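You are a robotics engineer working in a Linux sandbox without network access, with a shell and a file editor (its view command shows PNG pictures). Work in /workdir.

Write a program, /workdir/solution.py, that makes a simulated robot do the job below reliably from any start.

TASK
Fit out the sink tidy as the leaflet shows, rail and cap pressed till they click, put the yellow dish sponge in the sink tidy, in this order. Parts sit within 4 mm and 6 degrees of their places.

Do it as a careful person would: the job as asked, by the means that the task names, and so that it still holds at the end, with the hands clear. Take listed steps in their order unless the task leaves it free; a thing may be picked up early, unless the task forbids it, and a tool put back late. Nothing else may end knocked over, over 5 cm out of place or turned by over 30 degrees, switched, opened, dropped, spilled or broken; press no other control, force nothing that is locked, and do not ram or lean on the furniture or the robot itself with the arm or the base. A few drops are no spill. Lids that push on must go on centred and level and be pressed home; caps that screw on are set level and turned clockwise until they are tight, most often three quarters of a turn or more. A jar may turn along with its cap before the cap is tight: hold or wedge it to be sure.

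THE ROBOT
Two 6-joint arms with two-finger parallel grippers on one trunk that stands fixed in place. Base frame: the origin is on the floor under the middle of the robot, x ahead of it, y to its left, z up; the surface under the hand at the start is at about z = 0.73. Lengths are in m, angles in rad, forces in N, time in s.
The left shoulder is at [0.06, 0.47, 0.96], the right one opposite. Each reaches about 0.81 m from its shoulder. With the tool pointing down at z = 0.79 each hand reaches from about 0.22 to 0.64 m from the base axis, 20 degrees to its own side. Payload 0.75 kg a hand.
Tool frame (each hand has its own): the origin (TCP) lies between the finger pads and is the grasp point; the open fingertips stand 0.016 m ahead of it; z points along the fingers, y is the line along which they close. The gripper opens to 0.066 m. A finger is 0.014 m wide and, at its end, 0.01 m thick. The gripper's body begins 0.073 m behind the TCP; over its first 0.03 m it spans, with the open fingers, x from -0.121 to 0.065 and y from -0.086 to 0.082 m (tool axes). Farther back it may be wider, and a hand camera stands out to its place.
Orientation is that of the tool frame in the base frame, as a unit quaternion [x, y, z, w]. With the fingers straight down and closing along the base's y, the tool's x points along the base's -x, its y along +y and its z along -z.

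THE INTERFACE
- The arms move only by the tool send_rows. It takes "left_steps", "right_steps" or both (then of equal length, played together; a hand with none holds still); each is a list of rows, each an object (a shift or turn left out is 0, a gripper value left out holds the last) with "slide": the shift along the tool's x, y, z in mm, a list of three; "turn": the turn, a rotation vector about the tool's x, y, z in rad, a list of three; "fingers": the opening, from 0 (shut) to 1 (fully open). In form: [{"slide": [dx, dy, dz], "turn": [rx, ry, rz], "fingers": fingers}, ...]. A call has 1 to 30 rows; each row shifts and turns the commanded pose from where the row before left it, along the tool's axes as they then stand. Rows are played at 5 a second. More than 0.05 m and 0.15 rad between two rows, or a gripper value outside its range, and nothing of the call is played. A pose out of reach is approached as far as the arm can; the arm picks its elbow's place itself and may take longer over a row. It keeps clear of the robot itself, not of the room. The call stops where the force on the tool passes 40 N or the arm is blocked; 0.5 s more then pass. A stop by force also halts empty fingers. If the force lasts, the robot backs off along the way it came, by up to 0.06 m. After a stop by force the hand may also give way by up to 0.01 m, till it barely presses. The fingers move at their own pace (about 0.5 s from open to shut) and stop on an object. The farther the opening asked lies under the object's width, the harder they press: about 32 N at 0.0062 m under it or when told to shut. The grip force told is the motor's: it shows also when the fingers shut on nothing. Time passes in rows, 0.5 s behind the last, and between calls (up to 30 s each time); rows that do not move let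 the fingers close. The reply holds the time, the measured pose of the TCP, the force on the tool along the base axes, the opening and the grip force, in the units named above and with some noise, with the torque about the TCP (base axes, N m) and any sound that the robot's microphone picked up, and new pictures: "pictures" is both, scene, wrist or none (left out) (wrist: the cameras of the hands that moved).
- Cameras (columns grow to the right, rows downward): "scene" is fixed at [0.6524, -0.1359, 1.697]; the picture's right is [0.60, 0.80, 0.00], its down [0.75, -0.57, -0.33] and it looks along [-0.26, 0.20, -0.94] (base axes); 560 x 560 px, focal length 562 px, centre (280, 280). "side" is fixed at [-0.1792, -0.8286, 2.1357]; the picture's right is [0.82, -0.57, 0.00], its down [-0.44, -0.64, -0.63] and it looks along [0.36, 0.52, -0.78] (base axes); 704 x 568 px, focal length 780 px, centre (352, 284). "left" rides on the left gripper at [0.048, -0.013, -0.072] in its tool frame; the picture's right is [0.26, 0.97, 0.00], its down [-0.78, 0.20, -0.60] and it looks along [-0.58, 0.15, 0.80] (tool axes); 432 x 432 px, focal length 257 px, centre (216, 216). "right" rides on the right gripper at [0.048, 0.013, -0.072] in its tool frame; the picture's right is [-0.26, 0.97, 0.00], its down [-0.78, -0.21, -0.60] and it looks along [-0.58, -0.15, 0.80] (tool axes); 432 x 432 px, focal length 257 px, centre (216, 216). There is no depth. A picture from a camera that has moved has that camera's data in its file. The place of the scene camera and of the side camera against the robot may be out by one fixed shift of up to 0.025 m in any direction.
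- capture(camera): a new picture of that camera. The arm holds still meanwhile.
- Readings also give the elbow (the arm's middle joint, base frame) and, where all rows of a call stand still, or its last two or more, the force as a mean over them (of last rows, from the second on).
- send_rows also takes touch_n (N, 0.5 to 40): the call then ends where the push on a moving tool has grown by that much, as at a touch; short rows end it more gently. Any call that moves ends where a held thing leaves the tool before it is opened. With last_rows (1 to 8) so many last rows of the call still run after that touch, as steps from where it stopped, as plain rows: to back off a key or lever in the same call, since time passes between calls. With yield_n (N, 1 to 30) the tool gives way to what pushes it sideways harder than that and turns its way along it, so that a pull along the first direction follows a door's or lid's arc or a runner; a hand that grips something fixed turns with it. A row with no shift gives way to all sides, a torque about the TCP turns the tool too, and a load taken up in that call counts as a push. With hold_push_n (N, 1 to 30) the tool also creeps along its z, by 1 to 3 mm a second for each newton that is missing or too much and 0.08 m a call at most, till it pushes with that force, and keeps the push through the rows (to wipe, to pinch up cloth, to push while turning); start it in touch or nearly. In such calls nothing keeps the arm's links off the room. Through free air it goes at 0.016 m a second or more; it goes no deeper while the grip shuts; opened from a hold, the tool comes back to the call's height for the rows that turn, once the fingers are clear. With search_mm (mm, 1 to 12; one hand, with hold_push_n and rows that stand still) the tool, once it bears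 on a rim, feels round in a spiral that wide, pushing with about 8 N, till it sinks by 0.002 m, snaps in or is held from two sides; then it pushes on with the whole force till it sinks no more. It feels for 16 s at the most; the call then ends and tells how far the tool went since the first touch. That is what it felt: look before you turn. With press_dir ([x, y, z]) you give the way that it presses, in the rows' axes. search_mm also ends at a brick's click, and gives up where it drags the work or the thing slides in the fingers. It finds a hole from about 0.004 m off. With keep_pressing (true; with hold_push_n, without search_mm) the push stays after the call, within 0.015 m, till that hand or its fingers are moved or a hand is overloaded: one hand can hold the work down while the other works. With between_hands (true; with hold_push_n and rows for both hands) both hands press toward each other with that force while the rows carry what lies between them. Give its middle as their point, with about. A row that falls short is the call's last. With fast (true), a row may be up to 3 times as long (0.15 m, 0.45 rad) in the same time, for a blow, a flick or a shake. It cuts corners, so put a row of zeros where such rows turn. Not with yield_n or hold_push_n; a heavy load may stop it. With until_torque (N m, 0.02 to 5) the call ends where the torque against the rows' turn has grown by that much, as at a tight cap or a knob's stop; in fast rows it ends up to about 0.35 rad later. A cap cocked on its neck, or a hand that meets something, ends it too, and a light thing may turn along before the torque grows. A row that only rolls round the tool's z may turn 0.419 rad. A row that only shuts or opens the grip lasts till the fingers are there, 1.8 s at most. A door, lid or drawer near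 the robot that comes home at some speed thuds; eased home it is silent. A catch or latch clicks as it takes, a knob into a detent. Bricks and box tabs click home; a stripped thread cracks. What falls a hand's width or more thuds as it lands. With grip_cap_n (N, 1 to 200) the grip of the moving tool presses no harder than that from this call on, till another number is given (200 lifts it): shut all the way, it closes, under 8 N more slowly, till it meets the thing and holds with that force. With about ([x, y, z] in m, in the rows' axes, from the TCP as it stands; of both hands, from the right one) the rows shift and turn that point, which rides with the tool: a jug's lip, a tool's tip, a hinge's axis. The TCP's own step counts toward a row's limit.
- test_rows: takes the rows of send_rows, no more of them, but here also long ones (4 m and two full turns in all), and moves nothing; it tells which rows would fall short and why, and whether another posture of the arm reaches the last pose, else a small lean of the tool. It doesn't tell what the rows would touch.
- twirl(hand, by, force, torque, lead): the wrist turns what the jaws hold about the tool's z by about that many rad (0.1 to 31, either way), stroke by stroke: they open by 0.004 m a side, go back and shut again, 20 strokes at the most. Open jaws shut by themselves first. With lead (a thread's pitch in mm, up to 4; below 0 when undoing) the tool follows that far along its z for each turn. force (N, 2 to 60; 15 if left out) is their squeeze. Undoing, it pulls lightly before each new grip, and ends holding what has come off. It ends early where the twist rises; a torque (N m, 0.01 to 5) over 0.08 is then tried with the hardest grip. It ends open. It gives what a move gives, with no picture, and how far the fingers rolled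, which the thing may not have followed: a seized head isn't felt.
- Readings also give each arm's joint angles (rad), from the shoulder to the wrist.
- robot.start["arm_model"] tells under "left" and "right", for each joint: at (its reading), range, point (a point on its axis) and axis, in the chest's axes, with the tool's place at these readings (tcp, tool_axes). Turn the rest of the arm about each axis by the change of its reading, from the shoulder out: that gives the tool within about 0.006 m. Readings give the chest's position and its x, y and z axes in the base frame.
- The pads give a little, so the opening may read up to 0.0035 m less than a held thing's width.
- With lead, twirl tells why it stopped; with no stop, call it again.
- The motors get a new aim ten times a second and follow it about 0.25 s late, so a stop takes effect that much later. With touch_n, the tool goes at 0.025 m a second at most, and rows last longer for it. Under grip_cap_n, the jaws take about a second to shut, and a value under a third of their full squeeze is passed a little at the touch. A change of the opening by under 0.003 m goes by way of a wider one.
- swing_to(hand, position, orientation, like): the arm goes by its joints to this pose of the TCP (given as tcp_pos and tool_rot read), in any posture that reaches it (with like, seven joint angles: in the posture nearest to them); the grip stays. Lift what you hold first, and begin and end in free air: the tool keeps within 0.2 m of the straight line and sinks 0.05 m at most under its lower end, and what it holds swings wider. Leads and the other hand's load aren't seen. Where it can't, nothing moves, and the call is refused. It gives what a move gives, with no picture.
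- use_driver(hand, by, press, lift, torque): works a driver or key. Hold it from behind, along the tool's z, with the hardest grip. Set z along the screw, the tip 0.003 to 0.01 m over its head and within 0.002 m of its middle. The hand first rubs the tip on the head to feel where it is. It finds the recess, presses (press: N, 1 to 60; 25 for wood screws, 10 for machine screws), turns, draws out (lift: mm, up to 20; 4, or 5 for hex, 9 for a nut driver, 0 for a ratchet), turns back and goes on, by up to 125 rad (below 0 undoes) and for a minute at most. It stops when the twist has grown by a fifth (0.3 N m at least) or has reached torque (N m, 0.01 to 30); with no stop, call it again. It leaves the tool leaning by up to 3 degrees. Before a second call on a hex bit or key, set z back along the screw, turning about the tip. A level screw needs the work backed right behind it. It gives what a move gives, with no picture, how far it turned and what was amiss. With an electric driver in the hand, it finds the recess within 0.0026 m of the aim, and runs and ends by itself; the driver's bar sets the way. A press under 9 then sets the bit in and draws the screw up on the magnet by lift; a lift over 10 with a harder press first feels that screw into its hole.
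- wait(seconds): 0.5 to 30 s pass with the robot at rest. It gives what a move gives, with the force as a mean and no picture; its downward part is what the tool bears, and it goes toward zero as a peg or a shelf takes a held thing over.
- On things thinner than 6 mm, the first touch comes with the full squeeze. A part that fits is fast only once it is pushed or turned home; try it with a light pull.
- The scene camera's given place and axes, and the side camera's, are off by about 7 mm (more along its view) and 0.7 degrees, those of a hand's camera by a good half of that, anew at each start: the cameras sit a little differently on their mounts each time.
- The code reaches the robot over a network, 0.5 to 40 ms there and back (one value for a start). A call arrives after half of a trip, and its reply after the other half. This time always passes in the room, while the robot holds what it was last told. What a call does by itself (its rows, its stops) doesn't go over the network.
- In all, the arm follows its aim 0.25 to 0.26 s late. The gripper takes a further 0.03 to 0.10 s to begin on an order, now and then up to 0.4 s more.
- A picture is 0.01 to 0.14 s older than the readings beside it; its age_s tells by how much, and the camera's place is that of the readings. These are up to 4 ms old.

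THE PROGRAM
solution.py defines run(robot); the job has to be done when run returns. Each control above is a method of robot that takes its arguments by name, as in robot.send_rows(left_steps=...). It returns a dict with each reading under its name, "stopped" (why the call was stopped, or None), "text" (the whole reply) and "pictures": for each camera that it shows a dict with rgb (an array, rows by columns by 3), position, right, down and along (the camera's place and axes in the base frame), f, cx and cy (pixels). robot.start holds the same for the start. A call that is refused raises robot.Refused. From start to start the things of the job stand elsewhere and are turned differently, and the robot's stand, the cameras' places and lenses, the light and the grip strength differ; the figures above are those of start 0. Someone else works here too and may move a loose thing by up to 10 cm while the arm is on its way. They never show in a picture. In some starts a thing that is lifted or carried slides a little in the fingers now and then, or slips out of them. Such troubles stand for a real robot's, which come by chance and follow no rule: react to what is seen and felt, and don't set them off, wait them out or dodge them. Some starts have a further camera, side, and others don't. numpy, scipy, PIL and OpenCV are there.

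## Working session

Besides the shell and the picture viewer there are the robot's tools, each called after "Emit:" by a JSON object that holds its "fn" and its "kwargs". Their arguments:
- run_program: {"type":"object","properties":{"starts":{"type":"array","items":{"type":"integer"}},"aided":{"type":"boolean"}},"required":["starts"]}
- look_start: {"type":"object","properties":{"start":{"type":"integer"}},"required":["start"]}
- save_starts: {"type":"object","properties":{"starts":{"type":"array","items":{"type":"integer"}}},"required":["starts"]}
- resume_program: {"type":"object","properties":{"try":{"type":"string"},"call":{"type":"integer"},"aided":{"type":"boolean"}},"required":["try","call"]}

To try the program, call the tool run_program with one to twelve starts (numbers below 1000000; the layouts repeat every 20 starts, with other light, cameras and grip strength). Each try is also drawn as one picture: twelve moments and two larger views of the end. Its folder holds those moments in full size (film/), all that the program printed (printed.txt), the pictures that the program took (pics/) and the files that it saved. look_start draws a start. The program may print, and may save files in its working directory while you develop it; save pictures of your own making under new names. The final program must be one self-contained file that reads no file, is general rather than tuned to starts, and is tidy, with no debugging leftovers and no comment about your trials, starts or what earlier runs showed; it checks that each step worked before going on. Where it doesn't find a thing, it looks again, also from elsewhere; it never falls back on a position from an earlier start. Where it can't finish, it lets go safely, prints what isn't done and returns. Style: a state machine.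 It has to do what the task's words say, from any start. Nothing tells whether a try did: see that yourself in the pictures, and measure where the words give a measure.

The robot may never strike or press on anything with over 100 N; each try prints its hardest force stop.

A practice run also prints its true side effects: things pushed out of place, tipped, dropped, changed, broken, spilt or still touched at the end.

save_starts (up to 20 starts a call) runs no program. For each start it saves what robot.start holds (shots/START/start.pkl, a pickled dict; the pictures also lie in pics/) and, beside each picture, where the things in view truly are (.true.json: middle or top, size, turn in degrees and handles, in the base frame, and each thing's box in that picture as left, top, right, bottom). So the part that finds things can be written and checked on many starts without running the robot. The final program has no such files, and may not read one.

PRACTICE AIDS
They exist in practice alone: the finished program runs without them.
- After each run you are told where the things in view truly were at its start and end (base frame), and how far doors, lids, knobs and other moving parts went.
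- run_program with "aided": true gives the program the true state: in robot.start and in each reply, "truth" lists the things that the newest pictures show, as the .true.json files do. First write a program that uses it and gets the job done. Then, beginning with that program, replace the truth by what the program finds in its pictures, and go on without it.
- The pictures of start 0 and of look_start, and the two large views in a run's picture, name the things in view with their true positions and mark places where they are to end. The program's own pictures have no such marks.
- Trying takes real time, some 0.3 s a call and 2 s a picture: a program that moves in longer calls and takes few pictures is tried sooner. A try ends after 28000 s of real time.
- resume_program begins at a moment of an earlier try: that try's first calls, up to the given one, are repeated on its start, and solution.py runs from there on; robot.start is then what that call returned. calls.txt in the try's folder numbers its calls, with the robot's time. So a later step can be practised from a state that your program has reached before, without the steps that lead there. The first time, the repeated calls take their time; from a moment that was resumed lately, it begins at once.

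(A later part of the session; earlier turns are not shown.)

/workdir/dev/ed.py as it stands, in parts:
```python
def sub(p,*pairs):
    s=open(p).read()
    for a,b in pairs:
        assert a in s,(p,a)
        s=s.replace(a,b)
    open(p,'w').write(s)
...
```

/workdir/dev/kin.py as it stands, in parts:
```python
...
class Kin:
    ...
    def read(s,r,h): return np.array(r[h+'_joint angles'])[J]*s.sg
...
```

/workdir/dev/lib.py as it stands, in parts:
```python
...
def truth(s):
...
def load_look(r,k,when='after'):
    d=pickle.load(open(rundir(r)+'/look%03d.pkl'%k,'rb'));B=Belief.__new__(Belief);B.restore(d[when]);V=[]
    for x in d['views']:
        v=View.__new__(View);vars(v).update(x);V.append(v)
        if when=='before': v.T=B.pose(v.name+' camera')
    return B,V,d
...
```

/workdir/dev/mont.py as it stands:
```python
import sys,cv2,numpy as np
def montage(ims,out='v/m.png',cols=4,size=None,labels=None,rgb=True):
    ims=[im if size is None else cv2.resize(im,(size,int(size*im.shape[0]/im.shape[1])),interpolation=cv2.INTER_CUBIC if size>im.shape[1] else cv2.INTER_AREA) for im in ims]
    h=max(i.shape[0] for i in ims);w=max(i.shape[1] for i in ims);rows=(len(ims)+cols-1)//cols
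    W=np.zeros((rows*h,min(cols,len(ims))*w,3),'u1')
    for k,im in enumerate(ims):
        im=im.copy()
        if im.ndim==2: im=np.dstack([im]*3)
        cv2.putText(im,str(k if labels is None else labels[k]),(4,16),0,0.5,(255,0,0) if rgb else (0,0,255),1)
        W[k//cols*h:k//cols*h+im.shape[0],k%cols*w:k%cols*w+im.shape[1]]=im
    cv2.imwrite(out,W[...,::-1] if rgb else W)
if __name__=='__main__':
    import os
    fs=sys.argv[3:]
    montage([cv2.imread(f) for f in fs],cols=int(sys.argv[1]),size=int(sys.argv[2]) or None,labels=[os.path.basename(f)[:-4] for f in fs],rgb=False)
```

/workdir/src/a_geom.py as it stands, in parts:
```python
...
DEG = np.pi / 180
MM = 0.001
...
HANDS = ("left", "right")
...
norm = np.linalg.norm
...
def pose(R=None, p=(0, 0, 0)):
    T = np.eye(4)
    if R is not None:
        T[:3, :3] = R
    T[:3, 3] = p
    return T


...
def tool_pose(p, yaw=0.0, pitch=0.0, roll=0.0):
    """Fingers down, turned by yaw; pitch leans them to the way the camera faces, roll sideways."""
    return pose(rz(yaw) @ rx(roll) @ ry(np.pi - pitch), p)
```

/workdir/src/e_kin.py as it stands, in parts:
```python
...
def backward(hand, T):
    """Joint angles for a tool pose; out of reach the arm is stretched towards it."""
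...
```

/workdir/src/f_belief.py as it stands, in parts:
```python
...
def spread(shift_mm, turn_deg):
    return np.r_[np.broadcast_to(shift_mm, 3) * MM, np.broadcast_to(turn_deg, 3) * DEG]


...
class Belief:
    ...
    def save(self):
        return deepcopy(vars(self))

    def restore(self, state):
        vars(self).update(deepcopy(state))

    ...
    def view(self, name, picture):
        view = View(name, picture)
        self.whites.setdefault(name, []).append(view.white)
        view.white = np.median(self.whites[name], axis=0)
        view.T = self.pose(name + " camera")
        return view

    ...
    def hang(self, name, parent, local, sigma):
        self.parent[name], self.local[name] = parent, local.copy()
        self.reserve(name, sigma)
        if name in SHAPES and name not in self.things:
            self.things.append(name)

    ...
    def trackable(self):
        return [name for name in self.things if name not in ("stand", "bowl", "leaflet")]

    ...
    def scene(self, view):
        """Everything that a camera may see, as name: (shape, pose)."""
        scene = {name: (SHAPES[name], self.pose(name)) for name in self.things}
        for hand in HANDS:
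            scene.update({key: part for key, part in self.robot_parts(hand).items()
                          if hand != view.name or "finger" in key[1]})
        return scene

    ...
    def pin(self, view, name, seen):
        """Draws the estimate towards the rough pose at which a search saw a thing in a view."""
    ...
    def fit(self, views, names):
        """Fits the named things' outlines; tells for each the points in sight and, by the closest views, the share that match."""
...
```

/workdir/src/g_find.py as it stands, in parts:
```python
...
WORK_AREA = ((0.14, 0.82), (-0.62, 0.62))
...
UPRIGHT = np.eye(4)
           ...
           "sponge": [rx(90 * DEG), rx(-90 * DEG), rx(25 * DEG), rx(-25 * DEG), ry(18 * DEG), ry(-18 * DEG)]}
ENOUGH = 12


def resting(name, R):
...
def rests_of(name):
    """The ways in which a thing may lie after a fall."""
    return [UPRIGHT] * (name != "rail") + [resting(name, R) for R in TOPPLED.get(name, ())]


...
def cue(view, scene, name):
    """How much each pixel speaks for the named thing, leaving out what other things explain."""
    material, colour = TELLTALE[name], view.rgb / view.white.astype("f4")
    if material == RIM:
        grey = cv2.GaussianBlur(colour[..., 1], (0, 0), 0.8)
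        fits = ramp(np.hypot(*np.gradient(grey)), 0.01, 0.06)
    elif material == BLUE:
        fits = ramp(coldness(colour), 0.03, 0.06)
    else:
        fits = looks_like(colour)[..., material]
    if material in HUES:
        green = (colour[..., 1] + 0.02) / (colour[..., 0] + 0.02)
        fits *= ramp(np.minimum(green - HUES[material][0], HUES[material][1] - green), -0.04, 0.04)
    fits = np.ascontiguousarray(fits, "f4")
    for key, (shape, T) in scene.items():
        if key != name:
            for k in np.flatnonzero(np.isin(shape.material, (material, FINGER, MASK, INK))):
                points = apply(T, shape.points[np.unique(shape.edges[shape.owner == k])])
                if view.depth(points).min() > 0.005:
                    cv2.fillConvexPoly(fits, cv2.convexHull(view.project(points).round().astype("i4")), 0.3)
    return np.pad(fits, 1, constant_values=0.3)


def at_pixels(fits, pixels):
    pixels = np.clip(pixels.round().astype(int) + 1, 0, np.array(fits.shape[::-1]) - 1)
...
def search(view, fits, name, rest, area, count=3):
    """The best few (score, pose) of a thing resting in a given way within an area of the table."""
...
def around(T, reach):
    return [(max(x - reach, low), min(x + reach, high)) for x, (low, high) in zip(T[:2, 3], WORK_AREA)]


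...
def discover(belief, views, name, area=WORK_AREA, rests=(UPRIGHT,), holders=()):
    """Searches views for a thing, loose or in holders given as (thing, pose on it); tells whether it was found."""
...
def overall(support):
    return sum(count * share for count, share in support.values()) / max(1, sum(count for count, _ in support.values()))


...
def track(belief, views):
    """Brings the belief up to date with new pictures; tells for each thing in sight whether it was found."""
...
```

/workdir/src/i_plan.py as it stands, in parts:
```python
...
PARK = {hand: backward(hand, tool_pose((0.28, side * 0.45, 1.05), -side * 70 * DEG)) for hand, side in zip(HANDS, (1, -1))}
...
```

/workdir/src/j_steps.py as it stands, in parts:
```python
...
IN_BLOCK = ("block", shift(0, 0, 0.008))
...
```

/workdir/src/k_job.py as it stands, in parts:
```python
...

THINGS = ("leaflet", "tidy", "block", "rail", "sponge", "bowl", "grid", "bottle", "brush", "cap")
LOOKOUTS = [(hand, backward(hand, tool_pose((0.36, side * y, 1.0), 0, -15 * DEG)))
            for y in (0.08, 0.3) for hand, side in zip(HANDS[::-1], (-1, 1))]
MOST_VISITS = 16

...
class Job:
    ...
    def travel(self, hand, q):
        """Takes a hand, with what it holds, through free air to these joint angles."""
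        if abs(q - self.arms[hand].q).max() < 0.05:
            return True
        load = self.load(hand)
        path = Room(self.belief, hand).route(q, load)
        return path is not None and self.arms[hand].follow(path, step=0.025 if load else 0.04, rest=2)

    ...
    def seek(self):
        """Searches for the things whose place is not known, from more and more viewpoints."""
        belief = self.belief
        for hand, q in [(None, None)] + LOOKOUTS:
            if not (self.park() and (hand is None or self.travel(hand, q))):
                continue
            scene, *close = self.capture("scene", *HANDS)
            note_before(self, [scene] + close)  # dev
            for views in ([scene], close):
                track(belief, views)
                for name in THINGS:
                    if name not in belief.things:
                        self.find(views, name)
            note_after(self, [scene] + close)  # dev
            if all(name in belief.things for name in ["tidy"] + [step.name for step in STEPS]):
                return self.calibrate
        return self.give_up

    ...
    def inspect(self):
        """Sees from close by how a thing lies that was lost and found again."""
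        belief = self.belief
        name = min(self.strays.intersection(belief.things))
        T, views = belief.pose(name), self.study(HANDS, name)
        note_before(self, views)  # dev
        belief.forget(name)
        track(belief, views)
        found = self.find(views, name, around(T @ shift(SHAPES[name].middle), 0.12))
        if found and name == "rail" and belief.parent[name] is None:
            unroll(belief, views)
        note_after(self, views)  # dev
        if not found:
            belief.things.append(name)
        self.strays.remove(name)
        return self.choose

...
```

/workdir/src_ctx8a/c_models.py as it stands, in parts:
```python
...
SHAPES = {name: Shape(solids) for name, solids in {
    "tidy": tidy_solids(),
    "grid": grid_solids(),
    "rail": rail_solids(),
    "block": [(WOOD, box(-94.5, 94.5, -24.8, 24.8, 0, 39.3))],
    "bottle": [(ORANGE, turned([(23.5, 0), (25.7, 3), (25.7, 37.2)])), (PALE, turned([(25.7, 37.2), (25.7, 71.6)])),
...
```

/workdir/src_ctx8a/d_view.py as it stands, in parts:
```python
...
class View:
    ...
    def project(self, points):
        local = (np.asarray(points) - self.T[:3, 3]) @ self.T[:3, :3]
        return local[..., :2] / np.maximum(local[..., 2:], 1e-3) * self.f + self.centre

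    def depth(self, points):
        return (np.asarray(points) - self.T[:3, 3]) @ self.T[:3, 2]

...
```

```bash
cd /workdir && cat src/h_arm.py src/i_plan.py src/j_steps.py
```

```text
# ---------------------------------------------------------------- driving an arm

PLAY = np.array([0.004, 0.013, 0.009, 0.003, 0.003, 0.003])
STIFFNESS = np.array([43, 265, 227, 10.4, 37, 10.4])
FULL_WIDTH = 0.066
RUN_UP = 0.011


def between(hand, a, b, step):
    """Joint angles from a (left out) to b, close enough together to make one row each."""
    shares = np.linspace(0, 1, 2 + int(abs(b - a).max() / 0.03))
    poses = [forward(hand, a + s * (b - a)) for s in shares]
    gaps = [gap(A, B) for A, B in zip(poses, poses[1:])]
    cost = np.cumsum([0] + [max(norm(d[:3]) / step, norm(d[3:]) / 0.14, 1e-9) for d in gaps])
    return [a + s * (b - a) for s in np.interp(np.linspace(0, cost[-1], 1 + int(np.ceil(cost[-1])))[1:], cost, shares)]


class Arm:
    """Drives one arm by joint angles, making up for its sag and the play in its joints."""

    def __init__(self, robot, belief, hand):
        self.robot, self.belief, self.hand = robot, belief, hand
        self.sag = np.array([0, -0.023, -0.01, 0, 0, 0])
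        self.command = self.q + self.sag
        self.reply = robot.start

    @property
    def q(self):
        return self.belief.joints[self.hand]

    @property
    def pose(self):
        return self.belief.pose(self.hand)

    @property
    def width(self):
        return self.belief.width[self.hand]

    def swing(self, q):
        T = forward(self.hand, q + self.sag)
        self.reply = self.robot.swing_to(hand=self.hand, position=list(T[:3, 3]),
                                         orientation=list(Rotation.from_matrix(T[:3, :3]).as_quat()))
        self.belief.take(self.reply)
        self.command = q + self.sag

    def send(self, rows, **options):
        """Plays the rows; tells whether all of them were played."""
        for k in range(0, len(rows), 30):
            self.reply = self.robot.send_rows(**{self.hand + "_steps": rows[k:k + 30]}, **options)
            self.belief.take(self.reply)
            if self.reply["stopped"]:
                self.command = self.q + self.sag
                return False
        return True

    def play(self, commands, step=0.04, rest=1, **options):
        rows = []
        for command in commands:
            for q in between(self.hand, self.command, command, step):
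                change = inv(forward(self.hand, self.command)) @ forward(self.hand, q)
                rows.append({"slide": list(change[:3, 3] / MM), "turn": list(rotvec(change))})
                self.command = q
        return self.send(rows + [{"slide": [0, 0, 0]}] * rest, **options)

    def follow(self, path, step=0.04, learn=True, **options):
        """Goes through the joint angles of the path, taking up the play before each change of way."""
        commands, last, way = [], self.q, np.full(6, 9.0)
        for q in path:
            before, way = way, np.clip((q - last) / 0.0015, -1, 1)
            if abs(way - before).max() > 1:
                commands.append(last + self.sag + way * PLAY)
            commands.append(q + self.sag + way * PLAY)
            last = q
        done = self.play(commands, step, **options)
        if done and learn:
            moved = abs(way) == 1
            self.sag[moved] = (self.command - way * PLAY - self.q)[moved]
        return done

    def line(self, *poses, **options):
        """Goes along straight lines through the given true poses of the tool."""
        path, start = [], self.pose
        for end in poses:
            change = gap(start, end)
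            count = 1 + int(norm(change[:3]) / 0.015)
            path += [self.belief.joints_for(self.hand, nudge(start, change * (k + 1) / count)) for k in range(count)]
            start = end
        return self.follow(path, **options)

    def glide(self, start, end, step=0.0015, **options):
        """Moves on slowly by the way between two poses, which leaves every joint's lag as it is."""
        change = gap(start, end)
        path = [self.belief.joints_for(self.hand, nudge(start, change * share)) for share in np.linspace(0, 1, 4)]
        return self.play([self.command + q - path[0] for q in path[1:]], step, **options)

    def arrive(self, goal, way, point=(0, 0, 0), tolerance=1.0 * MM, tries=5):
        """Runs up to a pose along a way, each joint from one side, until a point of the tool is well in line."""
        q, back = (self.belief.joints_for(self.hand, shift(-distance * way) @ goal) for distance in (0, RUN_UP))
        side = np.where(q < back, -1, 1)
        for count in range(1, tries + 1):
            lag = self.sag + side * PLAY
            if not (self.play([back + lag - side * (2 * PLAY + 0.005)], 0.015, rest=0)
                    and self.play([back + lag], 0.004, rest=0) and self.play([q + lag], 0.0015)):
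                return False
            error = apply(self.pose, point) - apply(goal, point)
            note("  arrive", error / MM, gap(goal, self.pose)[3:] / DEG)  # dev
            if norm(error) > 0.028 / count:
                return False
            self.sag += 0.7 * (q - self.q)
            if norm(error - 0.7 * way * (way @ error)) < tolerance:
                break
        return True

    def push(self, rest, force, point):
        """Aims so far past a resting command that the soft joints press straight down at a point of the tool."""
        J = lever(self.pose[:3, :3] @ point) @ links(self.hand, self.q + self.belief.offsets[self.hand])[3]
        return self.play([rest - force * J[2] / STIFFNESS], 0.004, rest=2)

    def grip(self, width, **options):
        return self.send([{"fingers": float(np.clip(width / FULL_WIDTH, 0, 1))}], **options)


# ---------------------------------------------------------------- planning

PARK = {hand: backward(hand, tool_pose((0.28, side * 0.45, 1.05), -side * 70 * DEG)) for hand, side in zip(HANDS, (1, -1))}
OTHER = dict(zip(HANDS, HANDS[::-1]))
BERTH = {"leaflet": 0.01, "bowl": 0.004, "stand": 0.012, "arm": 0.025}
BACK_OFF = 0.07
BRUSH_BY = 0.005


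def raised(T, height):
    return shift(0, 0, height) @ T


def backed(T, distance=BACK_OFF):
    return T @ shift(0, 0, -distance)


def lowest(shape, T):
    return apply(T, shape.points)[:, 2].min()


def within_reach(hand, T):
    wrist = T[:3, 3] - WRIST * T[:3, 2] - SHOULDER[hand]
    return shift(wrist * min(0, 0.58 / norm(wrist) - 1)) @ T


def strain(q):
    """How awkward a posture is; infinite if the arm cannot take it."""
    room = room_in_joints(q)
    if room < 0.03:
        return np.inf
    return 4 * max(0, 0.3 - room) + 2 * max(0, 1.0 - q[2]) ** 2 + 2 * max(0, 0.7 - q[4]) ** 2 + 0.1 * q[3] ** 2


def crowding(clearance):
    """How bad it is to have so little room; brushing past a thing is the last resort."""
    if clearance < -BRUSH_BY:
        return np.inf
    return 2.5 * max(0, 1 - clearance / 0.018) ** 2 + max(0, 4 - clearance / MM) + 4 * max(0, -clearance / MM)


def known_ground(belief):
    """The half-planes around all things' feet, within which there is sure to be table."""
    feet = [apply(belief.pose(name), SHAPES[name].points[SHAPES[name].points[:, 2] < 0.005]) for name in belief.things]
    return ConvexHull(np.vstack(feet)[:, :2]).equations


def overhang(ground, points):
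    return (points[..., :2] @ ground[:, :2].T + ground[:, 2]).max()


class Room:
    """What one hand must keep clear of, as points on the surfaces of things and of the other arm."""

    def __init__(self, belief, hand, without=()):
        self.belief, self.hand = belief, hand
        bodies = [(SHAPES[name], belief.pose(name), BERTH.get(name, 0)) for name in belief.things
                  if not belief.rides_on(name, (hand, *without))]
        bodies += [(shape, T, BERTH["arm"]) for shape, T in belief.robot_parts(OTHER[hand]).values()]
        self.dots = np.vstack([apply(T, shape.dots) for shape, T, _ in bodies])
        self.berth = np.concatenate([np.full(len(shape.dots), berth) for shape, _, berth in bodies])

    def distance(self, shape, T):
        near = np.square(self.dots - apply(T, shape.middle)).sum(1) < (shape.radius + 0.06) ** 2
        return (shape.distance(apply(inv(T), self.dots[near])) - self.berth[near]).min() if near.any() else 0.05

    def clearance(self, q, width, load=None):
        """The least distance of the hand, and of a load (shape, pose in the hand), from all else."""
        parts = self.belief.robot_parts(self.hand, q, width)
        del parts[self.hand, "upper arm"]
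        if load:
            parts[self.hand, "load"] = load[0], parts[self.hand, "gripper"][1] @ load[1]
        return min(min(self.distance(PADDED.get(part, shape), T), 3 * (lowest(shape, T) - TABLE_Z + 0.001 * (part in PADDED)))
                   for (_, part), (shape, T) in parts.items())

    def route(self, goal, load=None):
        """Joint angles that lead to the goal, as low over the things as leaves good room; None if there are none."""
        hand, start, width = self.hand, self.belief.joints[self.hand], self.belief.width[self.hand]
        first, last, ground = forward(hand, start), forward(hand, goal), known_ground(self.belief)
        ends = [(forward(hand, q)[:3, 3], 0.8 * self.clearance(q, width, load)) for q in (start, goal)]
        bends = [shift(rz(yaw) @ [0.09, 0, 0]) @ T for T in (first, last) for yaw in np.arange(8) * 45 * DEG]
        detours = [(0, []), (6, [forward(hand, PARK[hand])])]
        detours += [(0.6, [T]) for T in bends if load and overhang(ground, T[:3, 3]) < 0.02]

        def lifted(T, z):
            q = backward(hand, within_reach(hand, raised(T, max(0, z - T[2, 3]))))
            return tuple(np.clip(q, LOWEST_JOINTS, HIGHEST_JOINTS))

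        @lru_cache(None)
        def lack(a, b):
            """By how much the hand falls short of good room between two postures."""
            worst = 0
            for q in between(hand, np.array(a), np.array(b), 0.02):
                need = min(0.03, *(room + 0.2 * norm(forward(hand, q)[:3, 3] - end) for end, room in ends))
                clearance = self.clearance(q, width, load)
                worst = max(worst, need - clearance)
                if worst > 0.02 or clearance < min(need, 0) - 0.003:
                    return np.inf
            return worst

        def tightness(path):
            legs, worst = list(zip([tuple(start)] + path, path)), 0
            for leg in legs[-1:] + legs[:-1]:
                worst = max(worst, lack(*leg)) if worst < np.inf else worst
            return worst / 0.002
        options = [(cost + z / 0.05, [lifted(T, z) for T in (first, *detour, last)] + [tuple(goal)])
                   for cost, detour in detours for z in np.arange(min(first[2, 3], last[2, 3]), 1.12, 0.03)]
        path = cheapest(options, tightness)[1]
        if path and tightness(path) > 1.5: note("tight route", tightness(path) * 2)  # dev
        return path and np.array(path)


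def by_cost(options):
    return sorted(options, key=lambda option: option[0])


def cheapest(options, extra):
    """The least (cost, option) of options given as (first cost, option), with a dearer cost added where it matters."""
    best = (np.inf, None)
    for cost, option in by_cost(options):
        if cost >= best[0]:
            break
        cost += extra(option)
        if cost < best[0]:
            best = (cost, option)
    return best


def best_viewpoint(belief, hand, targets, shunned):
    """The cost and the joint angles for a close view of all target points, best not along the shunned way."""
    room, centre, options = Room(belief, hand), np.mean(targets, axis=0), []
    hiding = [(SHAPES[name], belief.pose(name)) for name in belief.things] + list(belief.robot_parts(OTHER[hand]).values())
    for yaw, slope, lean, distance in product(np.arange(-180, 180, 15) * DEG, np.array([25, 38, 52, 65]) * DEG,
                                              np.array([18, 38]) * DEG, (0.18, 0.23, 0.29, 0.36, 0.45)):
        way = rz(yaw) @ [np.cos(slope), 0, -np.sin(slope)]
        T = tool_pose(centre - distance * way, yaw, np.pi / 2 - slope - lean) @ shift(-belief.mount[hand][:3, 3])
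        q = belief.joints_for(hand, T)
        options.append((0.5 * strain(q) + 5 * distance + 2 * abs(way @ shunned) ** 2, q))

    def hindrance(q):
        if room.clearance(q, FULL_WIDTH) < 0.025:
            return np.inf
        parts = belief.robot_parts(hand, q, FULL_WIDTH)
        camera = parts[hand, "gripper"][1] @ belief.mount[hand]
        rays, local = targets - camera[:3, 3], apply(inv(camera), targets)
        hidden = abs(local[:, :2]).max(1) > 0.72 * local[:, 2]
        for shape, T in hiding + [parts[hand, "finger+"], parts[hand, "finger-"]]:
            hidden |= shape.cast(apply(inv(T), camera[:3, 3]), rays @ T[:3, :3])[0] < 1 - 0.015 / norm(rays, axis=1)
        return 4 * hidden.mean()
    return cheapest(options, hindrance)
# ---------------------------------------------------------------- the steps of the leaflet

def seats(points, count, tilts=(0,), half_length=0, rests=(UPRIGHT,)):
    """Poses of a thing on its base, each with a cost for being tilted or off the first point."""
    return [((norm(np.subtract(point, points[0])) / 32) ** 2 + (tilt / 25) ** 2,
             shift(MM * (point + UP * half_length * abs(np.sin(tilt * DEG)))) @ spin @ pose(ry(tilt * DEG)) @ rest)
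            for point, spin, tilt, rest in product(points, spins(count), tilts, rests)]


PITCHES = (-30, -15, 0, 10, 20, 30, 40)
LEANING = PITCHES + (-42, 48, 58)
STEEP = LEANING + (-135, -120, -105, -88, -70, -55, 70, 88, 105, 120)
ON_BAR = [(0, 0, 114.6), (-30, 0, 114.6), (30, 0, 114.6)]


def both_ways(*angles):
    return sorted({side * angle for angle in angles for side in (1, -1)})


@dataclass(eq=False)
class Grasp:
    cost: float
    T: np.ndarray       # the tool's pose in the thing's frame
    width: float        # between the fingers
    square: tuple       # the thing's axes that shut fingers turn square to the line along which they close
    firm: bool          # good enough to seat the thing, not only to hand it over

    @property
    def wide(self):
        return min(self.width + 0.02, FULL_WIDTH)

    @property
    def loose(self):
        return self.width + 0.009


def grasps(width, points, depths=(0,), yaws=(0,), pitches=PITCHES, rolls=(0,), cost=0, square=(2,), firm=True):
    """Grasps that reach so far past a point; leaning and later choices cost more."""
    return [Grasp(cost + aside + (pitch / 45) ** 2 + (roll / 35) ** 2 + (depths[0] - depth) / 8,
                  tool_pose(T[:3, 3], yaw * DEG, pitch * DEG, roll * DEG) @ shift(0, 0, depth * MM), width * MM, square, firm)
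            for (aside, T), depth, yaw, pitch, roll in product(seats(points, 1), depths, yaws, pitches, rolls)]


@dataclass(eq=False)
class Step:
    name: str
    base: str           # the thing that it goes into or onto, or None for the table
    seats: list         # (cost, pose on the base) when it is home
    symmetry: list
    grasps: list
    depth: float        # from first meeting the base to being home
    play: float         # how well it has to be aimed
    clicks: bool = False
    watched: tuple = ()     # points of it that its own hand's camera cannot see
    soft: bool = False
    slack: tuple = (2.8 * MM, 4 * DEG)

    def towards(self, base, local):
        """The same move, but to another place."""
        return replace(self, base=base, seats=[(0, local @ spin) for spin in self.symmetry], clicks=False,
                       depth=self.depth if base else 0.01, play=self.play if base else 3 * MM)

    def is_home(self, belief, lenience=1):
        if self.name not in belief.things or self.base not in belief.things or belief.parent[self.name] in HANDS:
            return False
        local = inv(belief.pose(self.base)) @ belief.pose(self.name)
        turn = wrap(yaw_of(local), np.pi) if self.name in ("grid", "rail") else 0
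        tilt = wrap(tilt_of(local), np.pi / 2) if self.name == "sponge" else tilt_of(local)
        errors = norm((local[:3, 3] - self.seats[0][1][:3, 3]) * [1, 1, 0.6]), np.hypot(tilt, turn)
        return all(error < lenience * limit for error, limit in zip(errors, self.slack))


STEPS = [
    Step("grid", "tidy", seats([(-31.1, 0, 5)], 2), spins(2),
         grasps(11.6, [(87, 0, 53), (87, 12, 53), (87, -12, 53)], yaws=(90, -90), pitches=LEANING + (-55, 70), square=(1, 2)),
         depth=0.031, play=1.2 * MM),
    Step("rail", "tidy", seats([(-31.1, 73.6, 7.5)], 2), spins(2),
         grasps(14.4, ON_BAR[:2], (3.6, -10), pitches=PITCHES + (48,), rolls=both_ways(0, 15, 28, 40), square=(0,))
         + grasps(14.4, ON_BAR, (-4, -9, -12.5), pitches=both_ways(0, 20, 40), rolls=both_ways(55, 68, 78, 88, 100, 115),
                  square=(0,), firm=False)
         + grasps(7.4, [(75, 0, 70), (75, 0, 40)], (0, -9, -12), (90, -90), both_ways(50, 70, 90, 110, 130), both_ways(0, 25),
                  cost=6, firm=False),
         depth=0.0295, play=1.0 * MM, clicks=True, watched=((-75, 0, 3), (75, 0, 3)),
         slack=(6 * MM, 6 * DEG)),
    Step("bottle", "tidy", seats([(94.7, 31.4, 5)], 24), spins(24),
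         grasps(51.4, [(0, 0, 68)], (0, -10), pitches=STEEP) + grasps(51.4, [(0, 0, 40), (0, 0, 15)], (-5,), pitches=STEEP, cost=3),
         depth=0.031, play=1.2 * MM),
    Step("cap", "bottle", seats([(0, 0, 97.5)], 24), spins(24), grasps(27.2, [(0, 0, 11)], (-8.5, -12), pitches=STEEP),
         depth=0.0095, play=1.0 * MM, clicks=True, slack=(6 * MM, 10 * DEG)),
    Step("brush", "tidy", seats([(94.9, -31.2, 5)], 24), spins(24),
         grasps(37.4, [(0, 0, 64)], (-6, -11), pitches=STEEP) + grasps(46, [(0, 0, 30), (0, 0, 14)], (-6,), pitches=STEEP, cost=3),
         depth=0.031, play=1.0 * MM),
    Step("sponge", "tidy", seats([(-31, 0, 12), (-45, 0, 12), (-15, 0, 12), (-45, 0, 22), (-15, 0, 22)], 24, (0, -25, 25), 43,
                                 rests_of("sponge")[:3]), spins(2),
         grasps(54, [(0, 0, 29), (-15, 0, 29), (15, 0, 29)], pitches=LEANING, square=(0, 2))
         + grasps(54, [(0, 0, 29), (-20, 0, 29), (20, 0, 29)], (0, -5), (0,), LEANING, both_ways(15, 28), cost=3, square=(0, 2))
         + grasps(32, [(0, 0, 16), (-20, 0, 16), (20, 0, 16)], (-20,), (0, 180), LEANING, both_ways(65, 90, 115), square=(0, 1)),
         depth=0.024, play=4 * MM, soft=True, slack=(35 * MM, 25 * DEG)),
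]
IN_BLOCK = ("block", shift(0, 0, 0.008))
HOVER = 0.015
NEAR = 0.035
LIFT = 0.05
SKIM = 0.002
EASY, HARD, HAND_BACK = 2.5, 9.0, 25.0


def plan_place(room, step, grasp):
    """The cost and the pose of the seat that a hand with this grasp gets into and out of with most ease."""
    base, options = room.belief.pose(step.base), []

    def joints(T):
        return room.belief.joints_for(room.hand, T)
    for cost, seat in step.seats if grasp.firm or not step.base else ():
        T = base @ seat @ grasp.T
        if strain(joints(T)) < np.inf:
            options.append((cost + max(strain(joints(near)) for near in (T, raised(T, LIFT), backed(T))), seat))

    def tightness(seat):
        T, worst = base @ seat @ grasp.T, 0
        for near in [T] + [move(T, k * BACK_OFF / 3) for k in (1, 2, 3) for move in (raised, backed)]:
            worst = max(worst, crowding(room.clearance(joints(near), grasp.loose))) if worst < np.inf else worst
        return worst
    return cheapest(options, tightness)


def free_spots(belief, name, rest, ground):
    """Poses of a thing on the known and free part of the table: some midway between the arms, some handy for one."""
    dots = np.vstack([apply(belief.pose(other), SHAPES[other].dots) for other in belief.things if other != name])
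    corners = apply(rest, SHAPES[name].points)
    low, high = corners.min(0)[:2], corners.max(0)[:2]
    spots = np.mgrid[0.2:0.7:0.02, -0.5:0.5:0.02].reshape(2, -1).T
    reach = np.array([norm(spots - SHOULDER[hand][:2], axis=1) for hand in HANDS])
    turns = [0] if name in ROUND and rest is UPRIGHT else np.arange(0, 360, 45) * DEG
    for yaw, unhandy in product(turns, (reach.max(0), abs(reach.min(0) - 0.42))):
        chosen = []
        for spot in spots[np.argsort(unhandy)]:
            T = on_table(*spot, yaw)
            if overhang(ground, apply(T, corners)) < 0 and all(norm(spot - other) > 0.05 for other in chosen):
                local = apply(inv(T), dots)[:, :2]
                if np.maximum(low - local, local - high).max(1).min() > 0.02:
                    chosen.append(spot)
                    yield T @ rest
            if len(chosen) == max(2, 8 // len(turns)):
                break


def meeting_poses():
    """Tool poses of all kinds between the arms and above the things."""
    random = np.random.default_rng(0)
    turns = Rotation.from_quat(random.normal(size=(3000, 4))).as_matrix()
    return [pose(R, random.uniform((0.36, -0.1, 0.95), (0.48, 0.1, 1.02))) for R in turns]


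class Planner:
    """Finds the easiest way home for a thing: straight, by way of the table, or from hand to hand.

    After setbacks the costs are shuffled a little, so that other grasps get their turn.
    """

    def __init__(self, belief, step, ground, setbacks=0):
        self.belief, self.step, self.ground = deepcopy(belief), step, ground
        self.belief.joints.update(PARK)
        self.now = belief.pose(step.name)
        self.here = step.towards(None, self.now)
        whims = np.random.default_rng(setbacks).uniform(0, 2 * np.clip(setbacks - 1, 0, 3), 2 * len(step.grasps))
        self.grasps = by_cost((grasp.cost + whim, grasp, hand) for whim, (grasp, hand) in zip(whims, product(step.grasps, HANDS)))
        self.rooms = {hand: Room(self.belief, hand, without=[step.name]) for hand in HANDS}
        self.ease = lru_cache(None)(lambda hand, place, grasp: plan_place(self.rooms[hand], place, grasp))

    def move(self, places, limit):
        """The cost, hand and grasp of the easiest move between two places."""
        best = (np.inf, None, None)
        for cost, grasp, hand in self.grasps:
            for place in places:
                cost += self.ease(hand, place, grasp)[0] if cost < limit else np.inf
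            if cost < limit:
                best, limit = (cost, hand, grasp), cost
        return best

    def detours(self, rest):
        """Pairs of a free spot on the table and a place to go on to from there, with what the rest of the way costs."""
        step = self.step
        for T in free_spots(self.belief, step.name, rest, self.ground) if step.name != "rail" else ():
            spot = step.towards(None, T)
            yield spot, step, 0.5
            if rest is not UPRIGHT:
                yield spot, step.towards(None, on_table(*T[:2, 3])), 3

    @cached_property
    def meetings(self):
        """For each hand, the (cost, tool pose) at which it best takes a thing from the other."""
        def cost(hand, T):
            return max(strain(self.belief.joints_for(hand, near)) for near in (T, backed(T)))
        return {hand: by_cost((cost(hand, T), T) for T in meeting_poses())[:300] for hand in HANDS}

    def handover(self, giver, held):
        """The cost, the giver's joint angles and the taker's grasp for passing the thing to the other hand."""
        step, taker, joints, postures = self.step, OTHER[giver], self.belief.joints_for, {}
        giving = np.vstack([apply(T, SHAPES[part].dots) for part, T in hand_parts(held.T, held.wide).items()])

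        def tightness(meeting):
            return crowding(min(self.rooms[giver].clearance(meeting[0], held.wide, (SHAPES[step.name], inv(held.T))),
                                self.rooms[taker].clearance(joints(taker, meeting[1]), FULL_WIDTH)))

        def passing(grasp):
            apart = min(SHAPES[part].distance(apply(inv(T), giving)).min()
                        for near in (grasp.T, backed(grasp.T)) for part, T in hand_parts(near, grasp.wide).items())
            if apart < BERTH["arm"]:
                return np.inf
            meetings = [(cost + norm(gap(self.now, T @ inv(grasp.T))[3:]), joints(giver, T @ inv(grasp.T) @ held.T), T)
                        for cost, T in self.meetings[taker]]
            cost, postures[grasp] = cheapest([(cost + strain(q), (q, T)) for cost, q, T in meetings], tightness)
            return cost + crowding(apart - BERTH["arm"] + 0.004)
        takes = [(cost + min(self.ease(taker, step, grasp)[0], HAND_BACK), replace(grasp, T=spin @ grasp.T))
                 for cost, grasp, hand in self.grasps if hand == taker for spin in spins(2)]
        cost, grasp = cheapest(takes, passing)
        return cost, grasp and postures[grasp][0], grasp

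    def plan(self):
        """The step, hand and grasp of the next move; no hand if there is none."""
        name, target = self.step.name, self.step
        least, hand, grasp = self.move((self.here, target), np.inf)
        note("direct", name, least, hand)  # dev
        ways = [(EASY, UPRIGHT)] + [(HARD, resting(name, TOPPLED[name][0]))] * int(tilt_of(self.now) > 1)
        seating = self.move((target,), least)[0]
        for good_enough, rest in ways:
            for spot, onward, extra in self.detours(rest) if least > good_enough + seating or not hand else ():
                first = self.move((self.here, spot), least - extra)
                cost = first[0] + extra + self.move((onward, spot), least - extra - first[0])[0]
                if cost < least:
                    least, target, (hand, grasp) = cost, spot, first[1:]
                    note("detour", spot.seats[0][1][:2, 3], first[0], cost)  # dev
        if not hand or least > HARD + seating:
            picks = by_cost((cost + EASY + self.ease(hand, self.here, grasp)[0], (hand, grasp)) for cost, grasp, hand in self.grasps)
            cost, pick = cheapest([pick for pick in picks[:8] if pick[0] < least], lambda pick: self.handover(*pick)[0])
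            if cost < least:
                target, (hand, grasp) = self.step, pick
                note("pass", hand, cost)  # dev
        if hand:
            held = self.ease(hand, self.here, grasp)[1]
            grasp = replace(grasp, T=inv(self.now) @ held @ grasp.T)
        return target, hand, grasp
```

View /workdir/v/m.png

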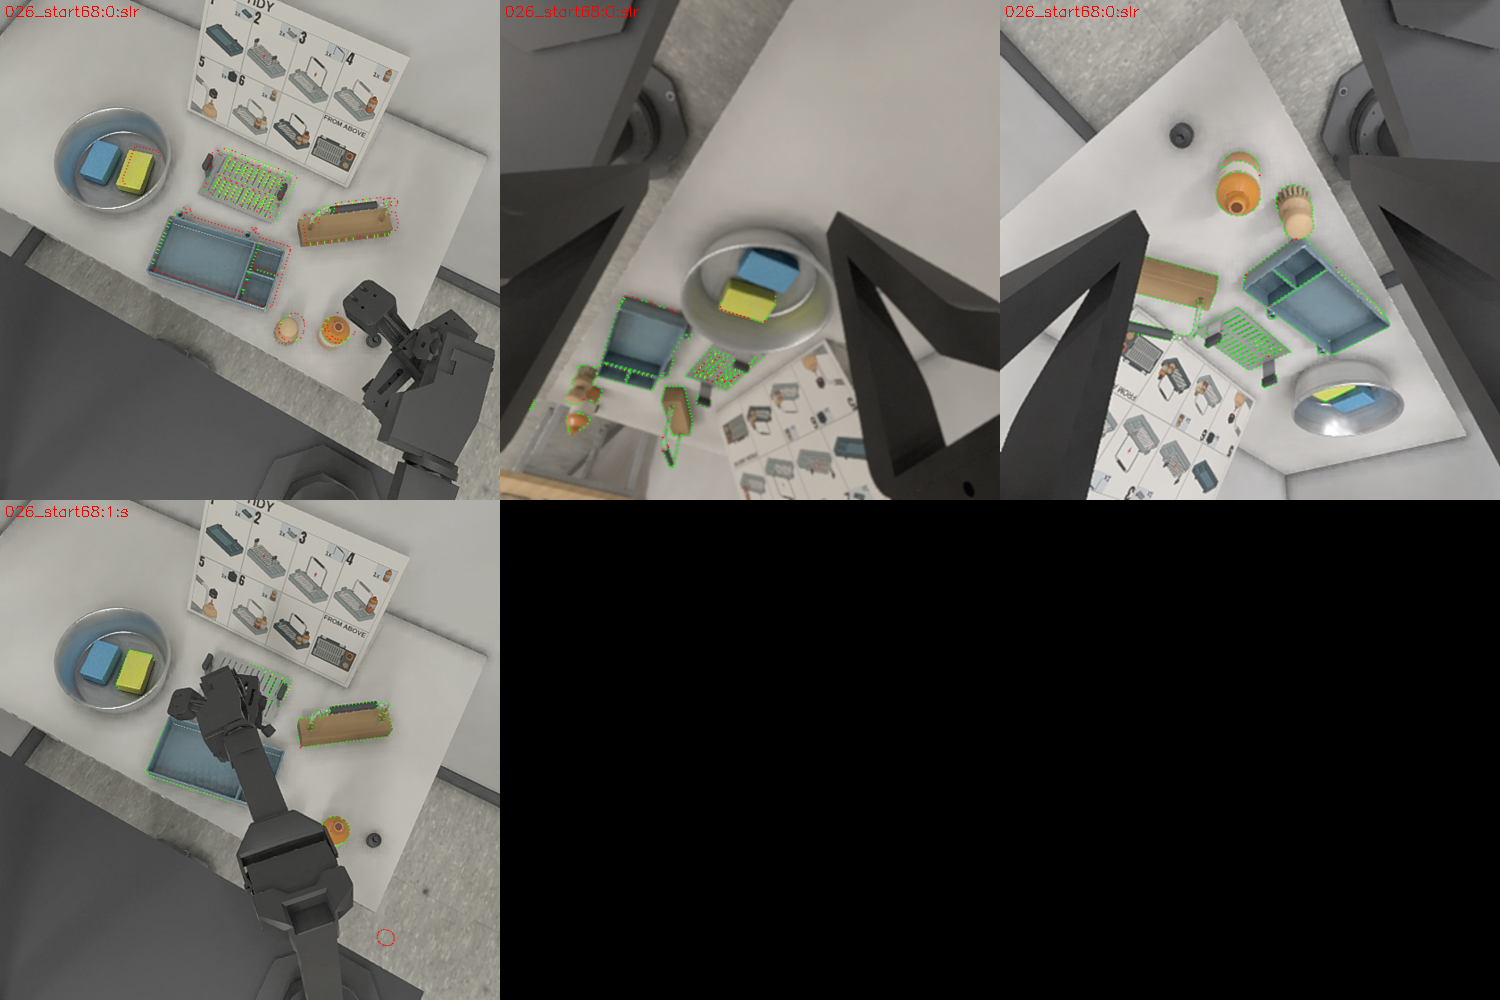

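```bash
cd /workdir && cat > dev/q12.py <<'E'
# replay the first search with all guesses printed
exec(open("/workdir/dev/lib.py").read())
r,name=sys.argv[1],sys.argv[2]
B,V,d=load_look(r,0,'before')
v=V[0]
for n in THINGS:
    if n==name: break
    discover(B,[v],n,WORK_AREA if n!='bowl' else around(B.pose('sponge'),.1),rests_of(n)[:n!='rail'],[IN_BLOCK]*(n=='rail'))
fits=cue(v,B.scene(v),name)
for sc,T in search(v,fits,name,UPRIGHT,WORK_AREA,6):
    s=B.save();B.hang(name,None,T,spread((60,60,.3),(.15,.15,15)));B.pin(v,name,T)
    print(sc,T[:3,3],v.project(T[:3,3]),B.fit([v],[name]));B.restore(s)
cv2.imwrite('v/m1.png',np.hstack([cv2.resize(v.rgb[...,::-1],None,fx=1.4,fy=1.4),cv2.resize(np.uint8(255*np.dstack([fits[1:-1,1:-1]]*3)),None,fx=1.4,fy=1.4)]))
E
./py dev/q12.py 026_start68 cap
```

```text
0.9035534163316091 [0.78 0.11 0.73] [260.13  90.34] {}
0.8446180323759714 [ 0.56 -0.51  0.73] [493.98 308.34] {'cap': (27, np.float64(0.5185185185185185))}
0.7897569636503855 [ 0.22 -0.53  0.73] [427.28 487.43] {'cap': (14, np.float64(0.7857142857142857))}
```

```bash
cd /workdir && cp -r src src_ctx9a && cat > dev/q13.py <<'E'
# replay the first seek on all saved first looks; report errors against the truth
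exec(open("/workdir/dev/lib.py").read())
def note(*a): pass
def note_before(*a): pass
def note_after(*a): pass
import re
class J(Job):
    def __init__(s,B,V):
        s.belief,s.V,s.strays,s.visit,s.n=B,V,set(),1,0
    def park(s): s.n+=1; return s.n==1
    def capture(s,*c): return s.V
dirs=[d for a in sys.argv[1:] for d in sorted(glob.glob('runs/%s*'%a)) if os.path.exists(d+'/look000.pkl')]
for d in dirs:
    s=int(d.split('start')[1]);B,V,_=load_look(d[5:],0,'before')
    if len(V)!=3: continue
    t=time.time();j=J(B,V);r=j.seek();t=time.time()-t
    R=truth(s);out=[]
    for n in THINGS:
        if n not in B.things: out.append(n[:3]+':MISSING');continue
        if n in R:
            e=norm((B.pose(n)[:3,3]-R[n][:3,3])[:2])/MM
            out.append('%s:%.0f%s'%(n[:3],e,'!!!' if e>25 else ''))
    sup=B.fit(V,B.trackable())
    print(d[5:],*out,'| cap',sup.get('cap') and '%d/%.2f'%sup['cap'],'all %.2f'%overall(sup),'%.1fs'%t,flush=True)
E
ls runs | sed 's/_start.*//' | uniq -c | tr '\n' ' '; ls runs/0[12][0-9]*/look000.pkl | sed 's/_start.*//' | uniq -c | tr '\n' ' '; ./py dev/q13.py 026
```

```text
      1 002       1 003       1 004       3 005       1 006       1 007       1 008       1 009       1 010      10 011      10 012       1 013       1 014       1 015       2 016       6 017       6 018      12 019       6 020      12 021      12 022      12 023      12 024      12 025      12 026       1 runs/013       2 runs/016       6 runs/017       6 runs/018      12 runs/019       6 runs/020      12 runs/021      12 runs/022      12 runs/023      12 runs/024      12 runs/025      12 runs/026 026_start60 tid:1 blo:3 rai:3 spo:2 bow:5 gri:3 bot:3 bru:3 cap:3 | cap 75/0.99 all 0.96 3.8s
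026_start61 lea:11 tid:3 blo:3 rai:2 spo:1 bow:5 gri:2 bot:3 bru:3 cap:3 | cap 66/1.00 all 0.95 3.2s
026_start62 lea:23 tid:5 blo:7 rai:7 spo:5 bow:5 gri:6 bot:6 bru:7 cap:7 | cap 55/1.00 all 0.97 3.5s
026_start63 lea:9 tid:4 blo:5 rai:5 spo:1 bow:3 gri:3 bot:6 bru:6 cap:5 | cap 70/1.00 all 0.94 5.8s
026_start64 tid:5 blo:6 rai:5 spo:7 bow:5 gri:6 bot:5 bru:5 cap:5 | cap 65/1.00 all 0.96 3.8s
026_start65 tid:4 blo:2 rai:2 spo:4 bow:6 gri:4 bot:1 bru:2 cap:2 | cap 75/1.00 all 0.95 3.6s
026_start66 tid:1 blo:1 rai:1 spo:1 bow:1 gri:1 bot:2 bru:2 cap:2 | cap 66/1.00 all 0.95 3.8s
026_start67 lea:14 tid:2 blo:4 rai:3 spo:3 bow:3 gri:3 bot:3 bru:3 cap:4 | cap 56/0.99 all 0.97 3.4s
026_start68 lea:9 tid:2 blo:3 rai:2 spo:2 bow:5 gri:2 bot:3 bru:2 cap:181!!! | cap None all 0.94 5.0s
026_start69 lea:20 tid:2 blo:2 rai:2 spo:2 bow:4 gri:2 bot:2 bru:2 cap:2 | cap 64/0.99 all 0.95 4.5s
026_start70 tid:3 blo:3 rai:3 spo:1 gri:2 bot:4 bru:3 cap:3 | cap 53/1.00 all 0.97 3.4s
026_start71 lea:20 tid:3 blo:1 rai:2 spo:7 bow:8 gri:3 bot:2 bru:3 cap:3 | cap 70/0.99 all 0.94 3.6s
```

```bash
cd /workdir && cat dev/ed.py && (./py dev/q13.py 019 021 022 023 024 025 > v/first_old.txt 2>&1; grep -c . v/first_old.txt; grep -E 'MISSING|!!!|None' v/first_old.txt; awk '{print $(NF-1)}' v/first_old.txt | sort | head -5)
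```

```text
def sub(p,*pairs):
    s=open(p).read()
    for a,b in pairs:
        assert a in s,(p,a)
        s=s.replace(a,b)
    open(p,'w').write(s)
def cut(p,a,b,new):
    s=open(p).read();i=s.index(a);j=s.index(b,i) if b else len(s);open(p,'w').write(s[:i]+new+s[j:])
72
021_start22 lea:26!!! tid:4 blo:6 rai:7 spo:6 bow:10 gri:6 bot:3 bru:8 cap:6 | cap 55/1.00 all 0.96 3.6s
022_start22 lea:26!!! tid:5 blo:7 rai:7 spo:7 bow:12 gri:7 bot:4 bru:9 cap:6 | cap 54/1.00 all 0.95 3.9s
0.92
0.93
0.93
0.93
0.93
```

View /workdir/v/m1.png

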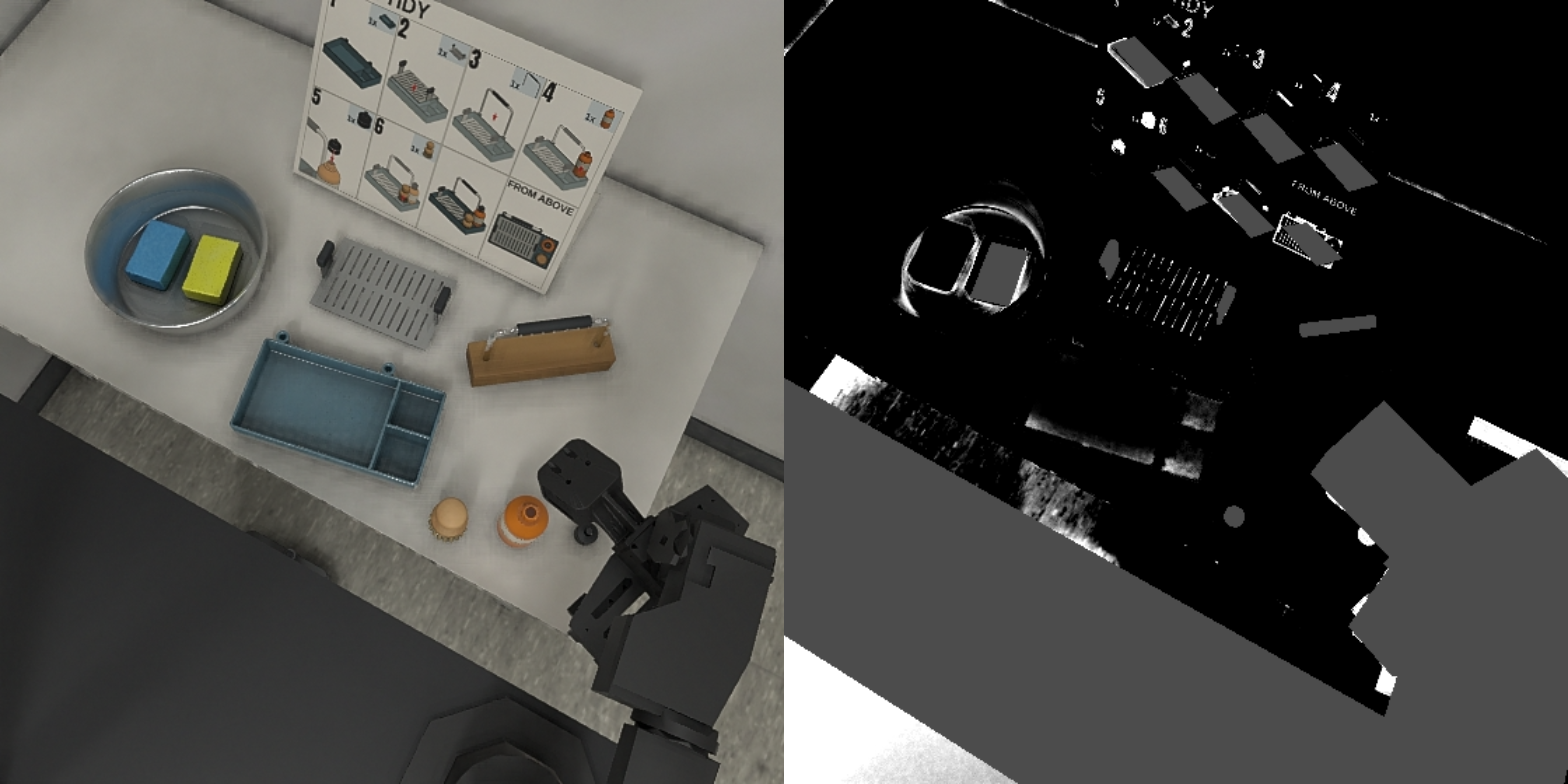

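```bash
cd /workdir && python3 - <<'E'
exec(open('dev/ed.py').read())
sub('src/g_find.py',('''                if view.depth(points).min() > 0.005:
                    cv2.fillConvexPoly(fits, cv2.convexHull(view.project(points).round().astype("i4")), 0.3)
''','''                if view.depth(points).min() > 0.005:
                    hull = cv2.convexHull(view.project(points).round().astype("i4"))
                    cv2.fillConvexPoly(fits, hull, 0.3)
                    if key not in SHAPES and key[0] != view.name:
                        cv2.polylines(fits, [hull], True, 0.3, int(2 * ARM_BORDER * view.f / view.depth(points).max()) + 1)
'''),('ENOUGH = 12\n','ENOUGH = 12\nARM_BORDER = 0.018\n'))
sub('src/k_job.py',('''        """Searches for the things whose place is not known, from more and more viewpoints."""
        belief = self.belief
        for hand, q in [(None, None)] + LOOKOUTS:
            if not (self.park() and (hand is None or self.travel(hand, q))):
                continue
''','''        """Searches for the things whose place is not known, from one viewpoint after another, each time from a new one."""
        belief, first = self.belief, (self.visit - 1) % len(LOOKOUTS)
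        for hand, q in LOOKOUTS[first:] + LOOKOUTS[:first]:
            if not (self.park() and self.travel(hand, q)):
                continue
'''),('''            for views in ([scene], close):
                track(belief, views)
                for name in THINGS:
                    if name not in belief.things:
''','''            for views, names in (([scene], LARGE_THINGS), ([scene] + close, THINGS)):
                track(belief, views)
                for name in names:
                    if name not in belief.things:
'''),('''THINGS = ("leaflet", "tidy", "block", "rail", "sponge", "bowl", "grid", "bottle", "brush", "cap")
LOOKOUTS = [(hand, backward(hand, tool_pose((0.36, side * y, 1.0), 0, -15 * DEG)))
            for y in (0.08, 0.3) for hand, side in zip(HANDS[::-1], (-1, 1))]
''','''LARGE_THINGS = ("leaflet", "tidy", "block", "rail", "sponge", "bowl", "grid", "bottle", "brush")
THINGS = LARGE_THINGS + ("cap",)
LOOKOUTS = [("right", PARK["right"])] + [(hand, backward(hand, tool_pose((0.36, side * y, 1.0), 0, -15 * DEG)))
                                         for y in (0.08, 0.3) for hand, side in zip(HANDS[::-1], (-1, 1))]
'''),('''        """Sees from close by how a thing lies that was lost and found again."""
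''','''        """Sees from close by how a thing lies that was lost and found again; every other miss starts a new search."""
'''),('''        if not found:
            belief.things.append(name)
''','''        if not found and self.visit % 2 == 0:
            return self.seek
        if not found:
            belief.things.append(name)
'''))
E
sed -i 's/def park(s): s.n+=1; return s.n==1/def park(s): s.n+=1; return s.n==1\n    def travel(s,*a): return True/' dev/q13.py
(./py dev/q13.py 019 021 022 026 > v/first_new.txt 2>&1 & ./py dev/q13.py 023 024 025 017 018 020 > v/first_new2.txt 2>&1; wait); cat v/first_new2.txt >> v/first_new.txt; grep -c . v/first_new.txt; grep -E 'MISSING|!!!|None|rror' v/first_new.txt; awk '{print $(NF-1)}' v/first_new.txt | sort | head -5; grep ^026 v/first_new.txt
```

```text
102
021_start22 lea:26!!! tid:5 blo:7 rai:7 spo:7 bow:11 gri:6 bot:4 bru:8 cap:6 | cap 55/1.00 all 0.95 4.3s
022_start22 lea:27!!! tid:6 blo:7 rai:7 spo:8 bow:12 gri:7 bot:4 bru:9 cap:6 | cap 55/1.00 all 0.94 4.2s
0.92
0.92
0.93
0.93
0.94
026_start60 tid:1 blo:3 rai:3 spo:2 bow:5 gri:3 bot:3 bru:3 cap:3 | cap 76/1.00 all 0.96 4.2s
026_start61 lea:11 tid:3 blo:3 rai:3 spo:1 bow:5 gri:2 bot:3 bru:3 cap:3 | cap 65/1.00 all 0.95 3.6s
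026_start62 lea:23 tid:5 blo:7 rai:7 spo:6 bow:4 gri:6 bot:6 bru:7 cap:7 | cap 55/1.00 all 0.97 3.5s
026_start63 lea:9 tid:4 blo:4 rai:4 spo:1 bow:3 gri:3 bot:5 bru:5 cap:4 | cap 70/1.00 all 0.94 3.9s
026_start64 tid:5 blo:6 rai:5 spo:8 bow:5 gri:6 bot:5 bru:5 cap:5 | cap 64/1.00 all 0.96 4.2s
026_start65 tid:4 blo:2 rai:2 spo:4 bow:6 gri:4 bot:1 bru:2 cap:2 | cap 75/1.00 all 0.95 4.2s
026_start66 tid:0 blo:1 rai:1 spo:0 bow:0 gri:0 bot:1 bru:2 cap:2 | cap 67/1.00 all 0.95 4.0s
026_start67 lea:13 tid:2 blo:3 rai:3 spo:3 bow:2 gri:3 bot:3 bru:3 cap:3 | cap 56/0.99 all 0.97 3.8s
026_start68 lea:9 tid:2 blo:3 rai:3 spo:2 bow:6 gri:2 bot:3 bru:2 cap:3 | cap 30/1.00 all 0.94 3.4s
026_start69 lea:20 tid:2 blo:2 rai:2 spo:2 bow:4 gri:2 bot:2 bru:2 cap:2 | cap 65/0.99 all 0.95 3.5s
026_start70 tid:3 blo:4 rai:4 spo:0 gri:3 bot:4 bru:4 cap:3 | cap 53/1.00 all 0.97 3.6s
026_start71 lea:20 tid:3 blo:2 rai:2 spo:6 bow:8 gri:4 bot:2 bru:4 cap:3 | cap 70/0.99 all 0.95 4.1s
```

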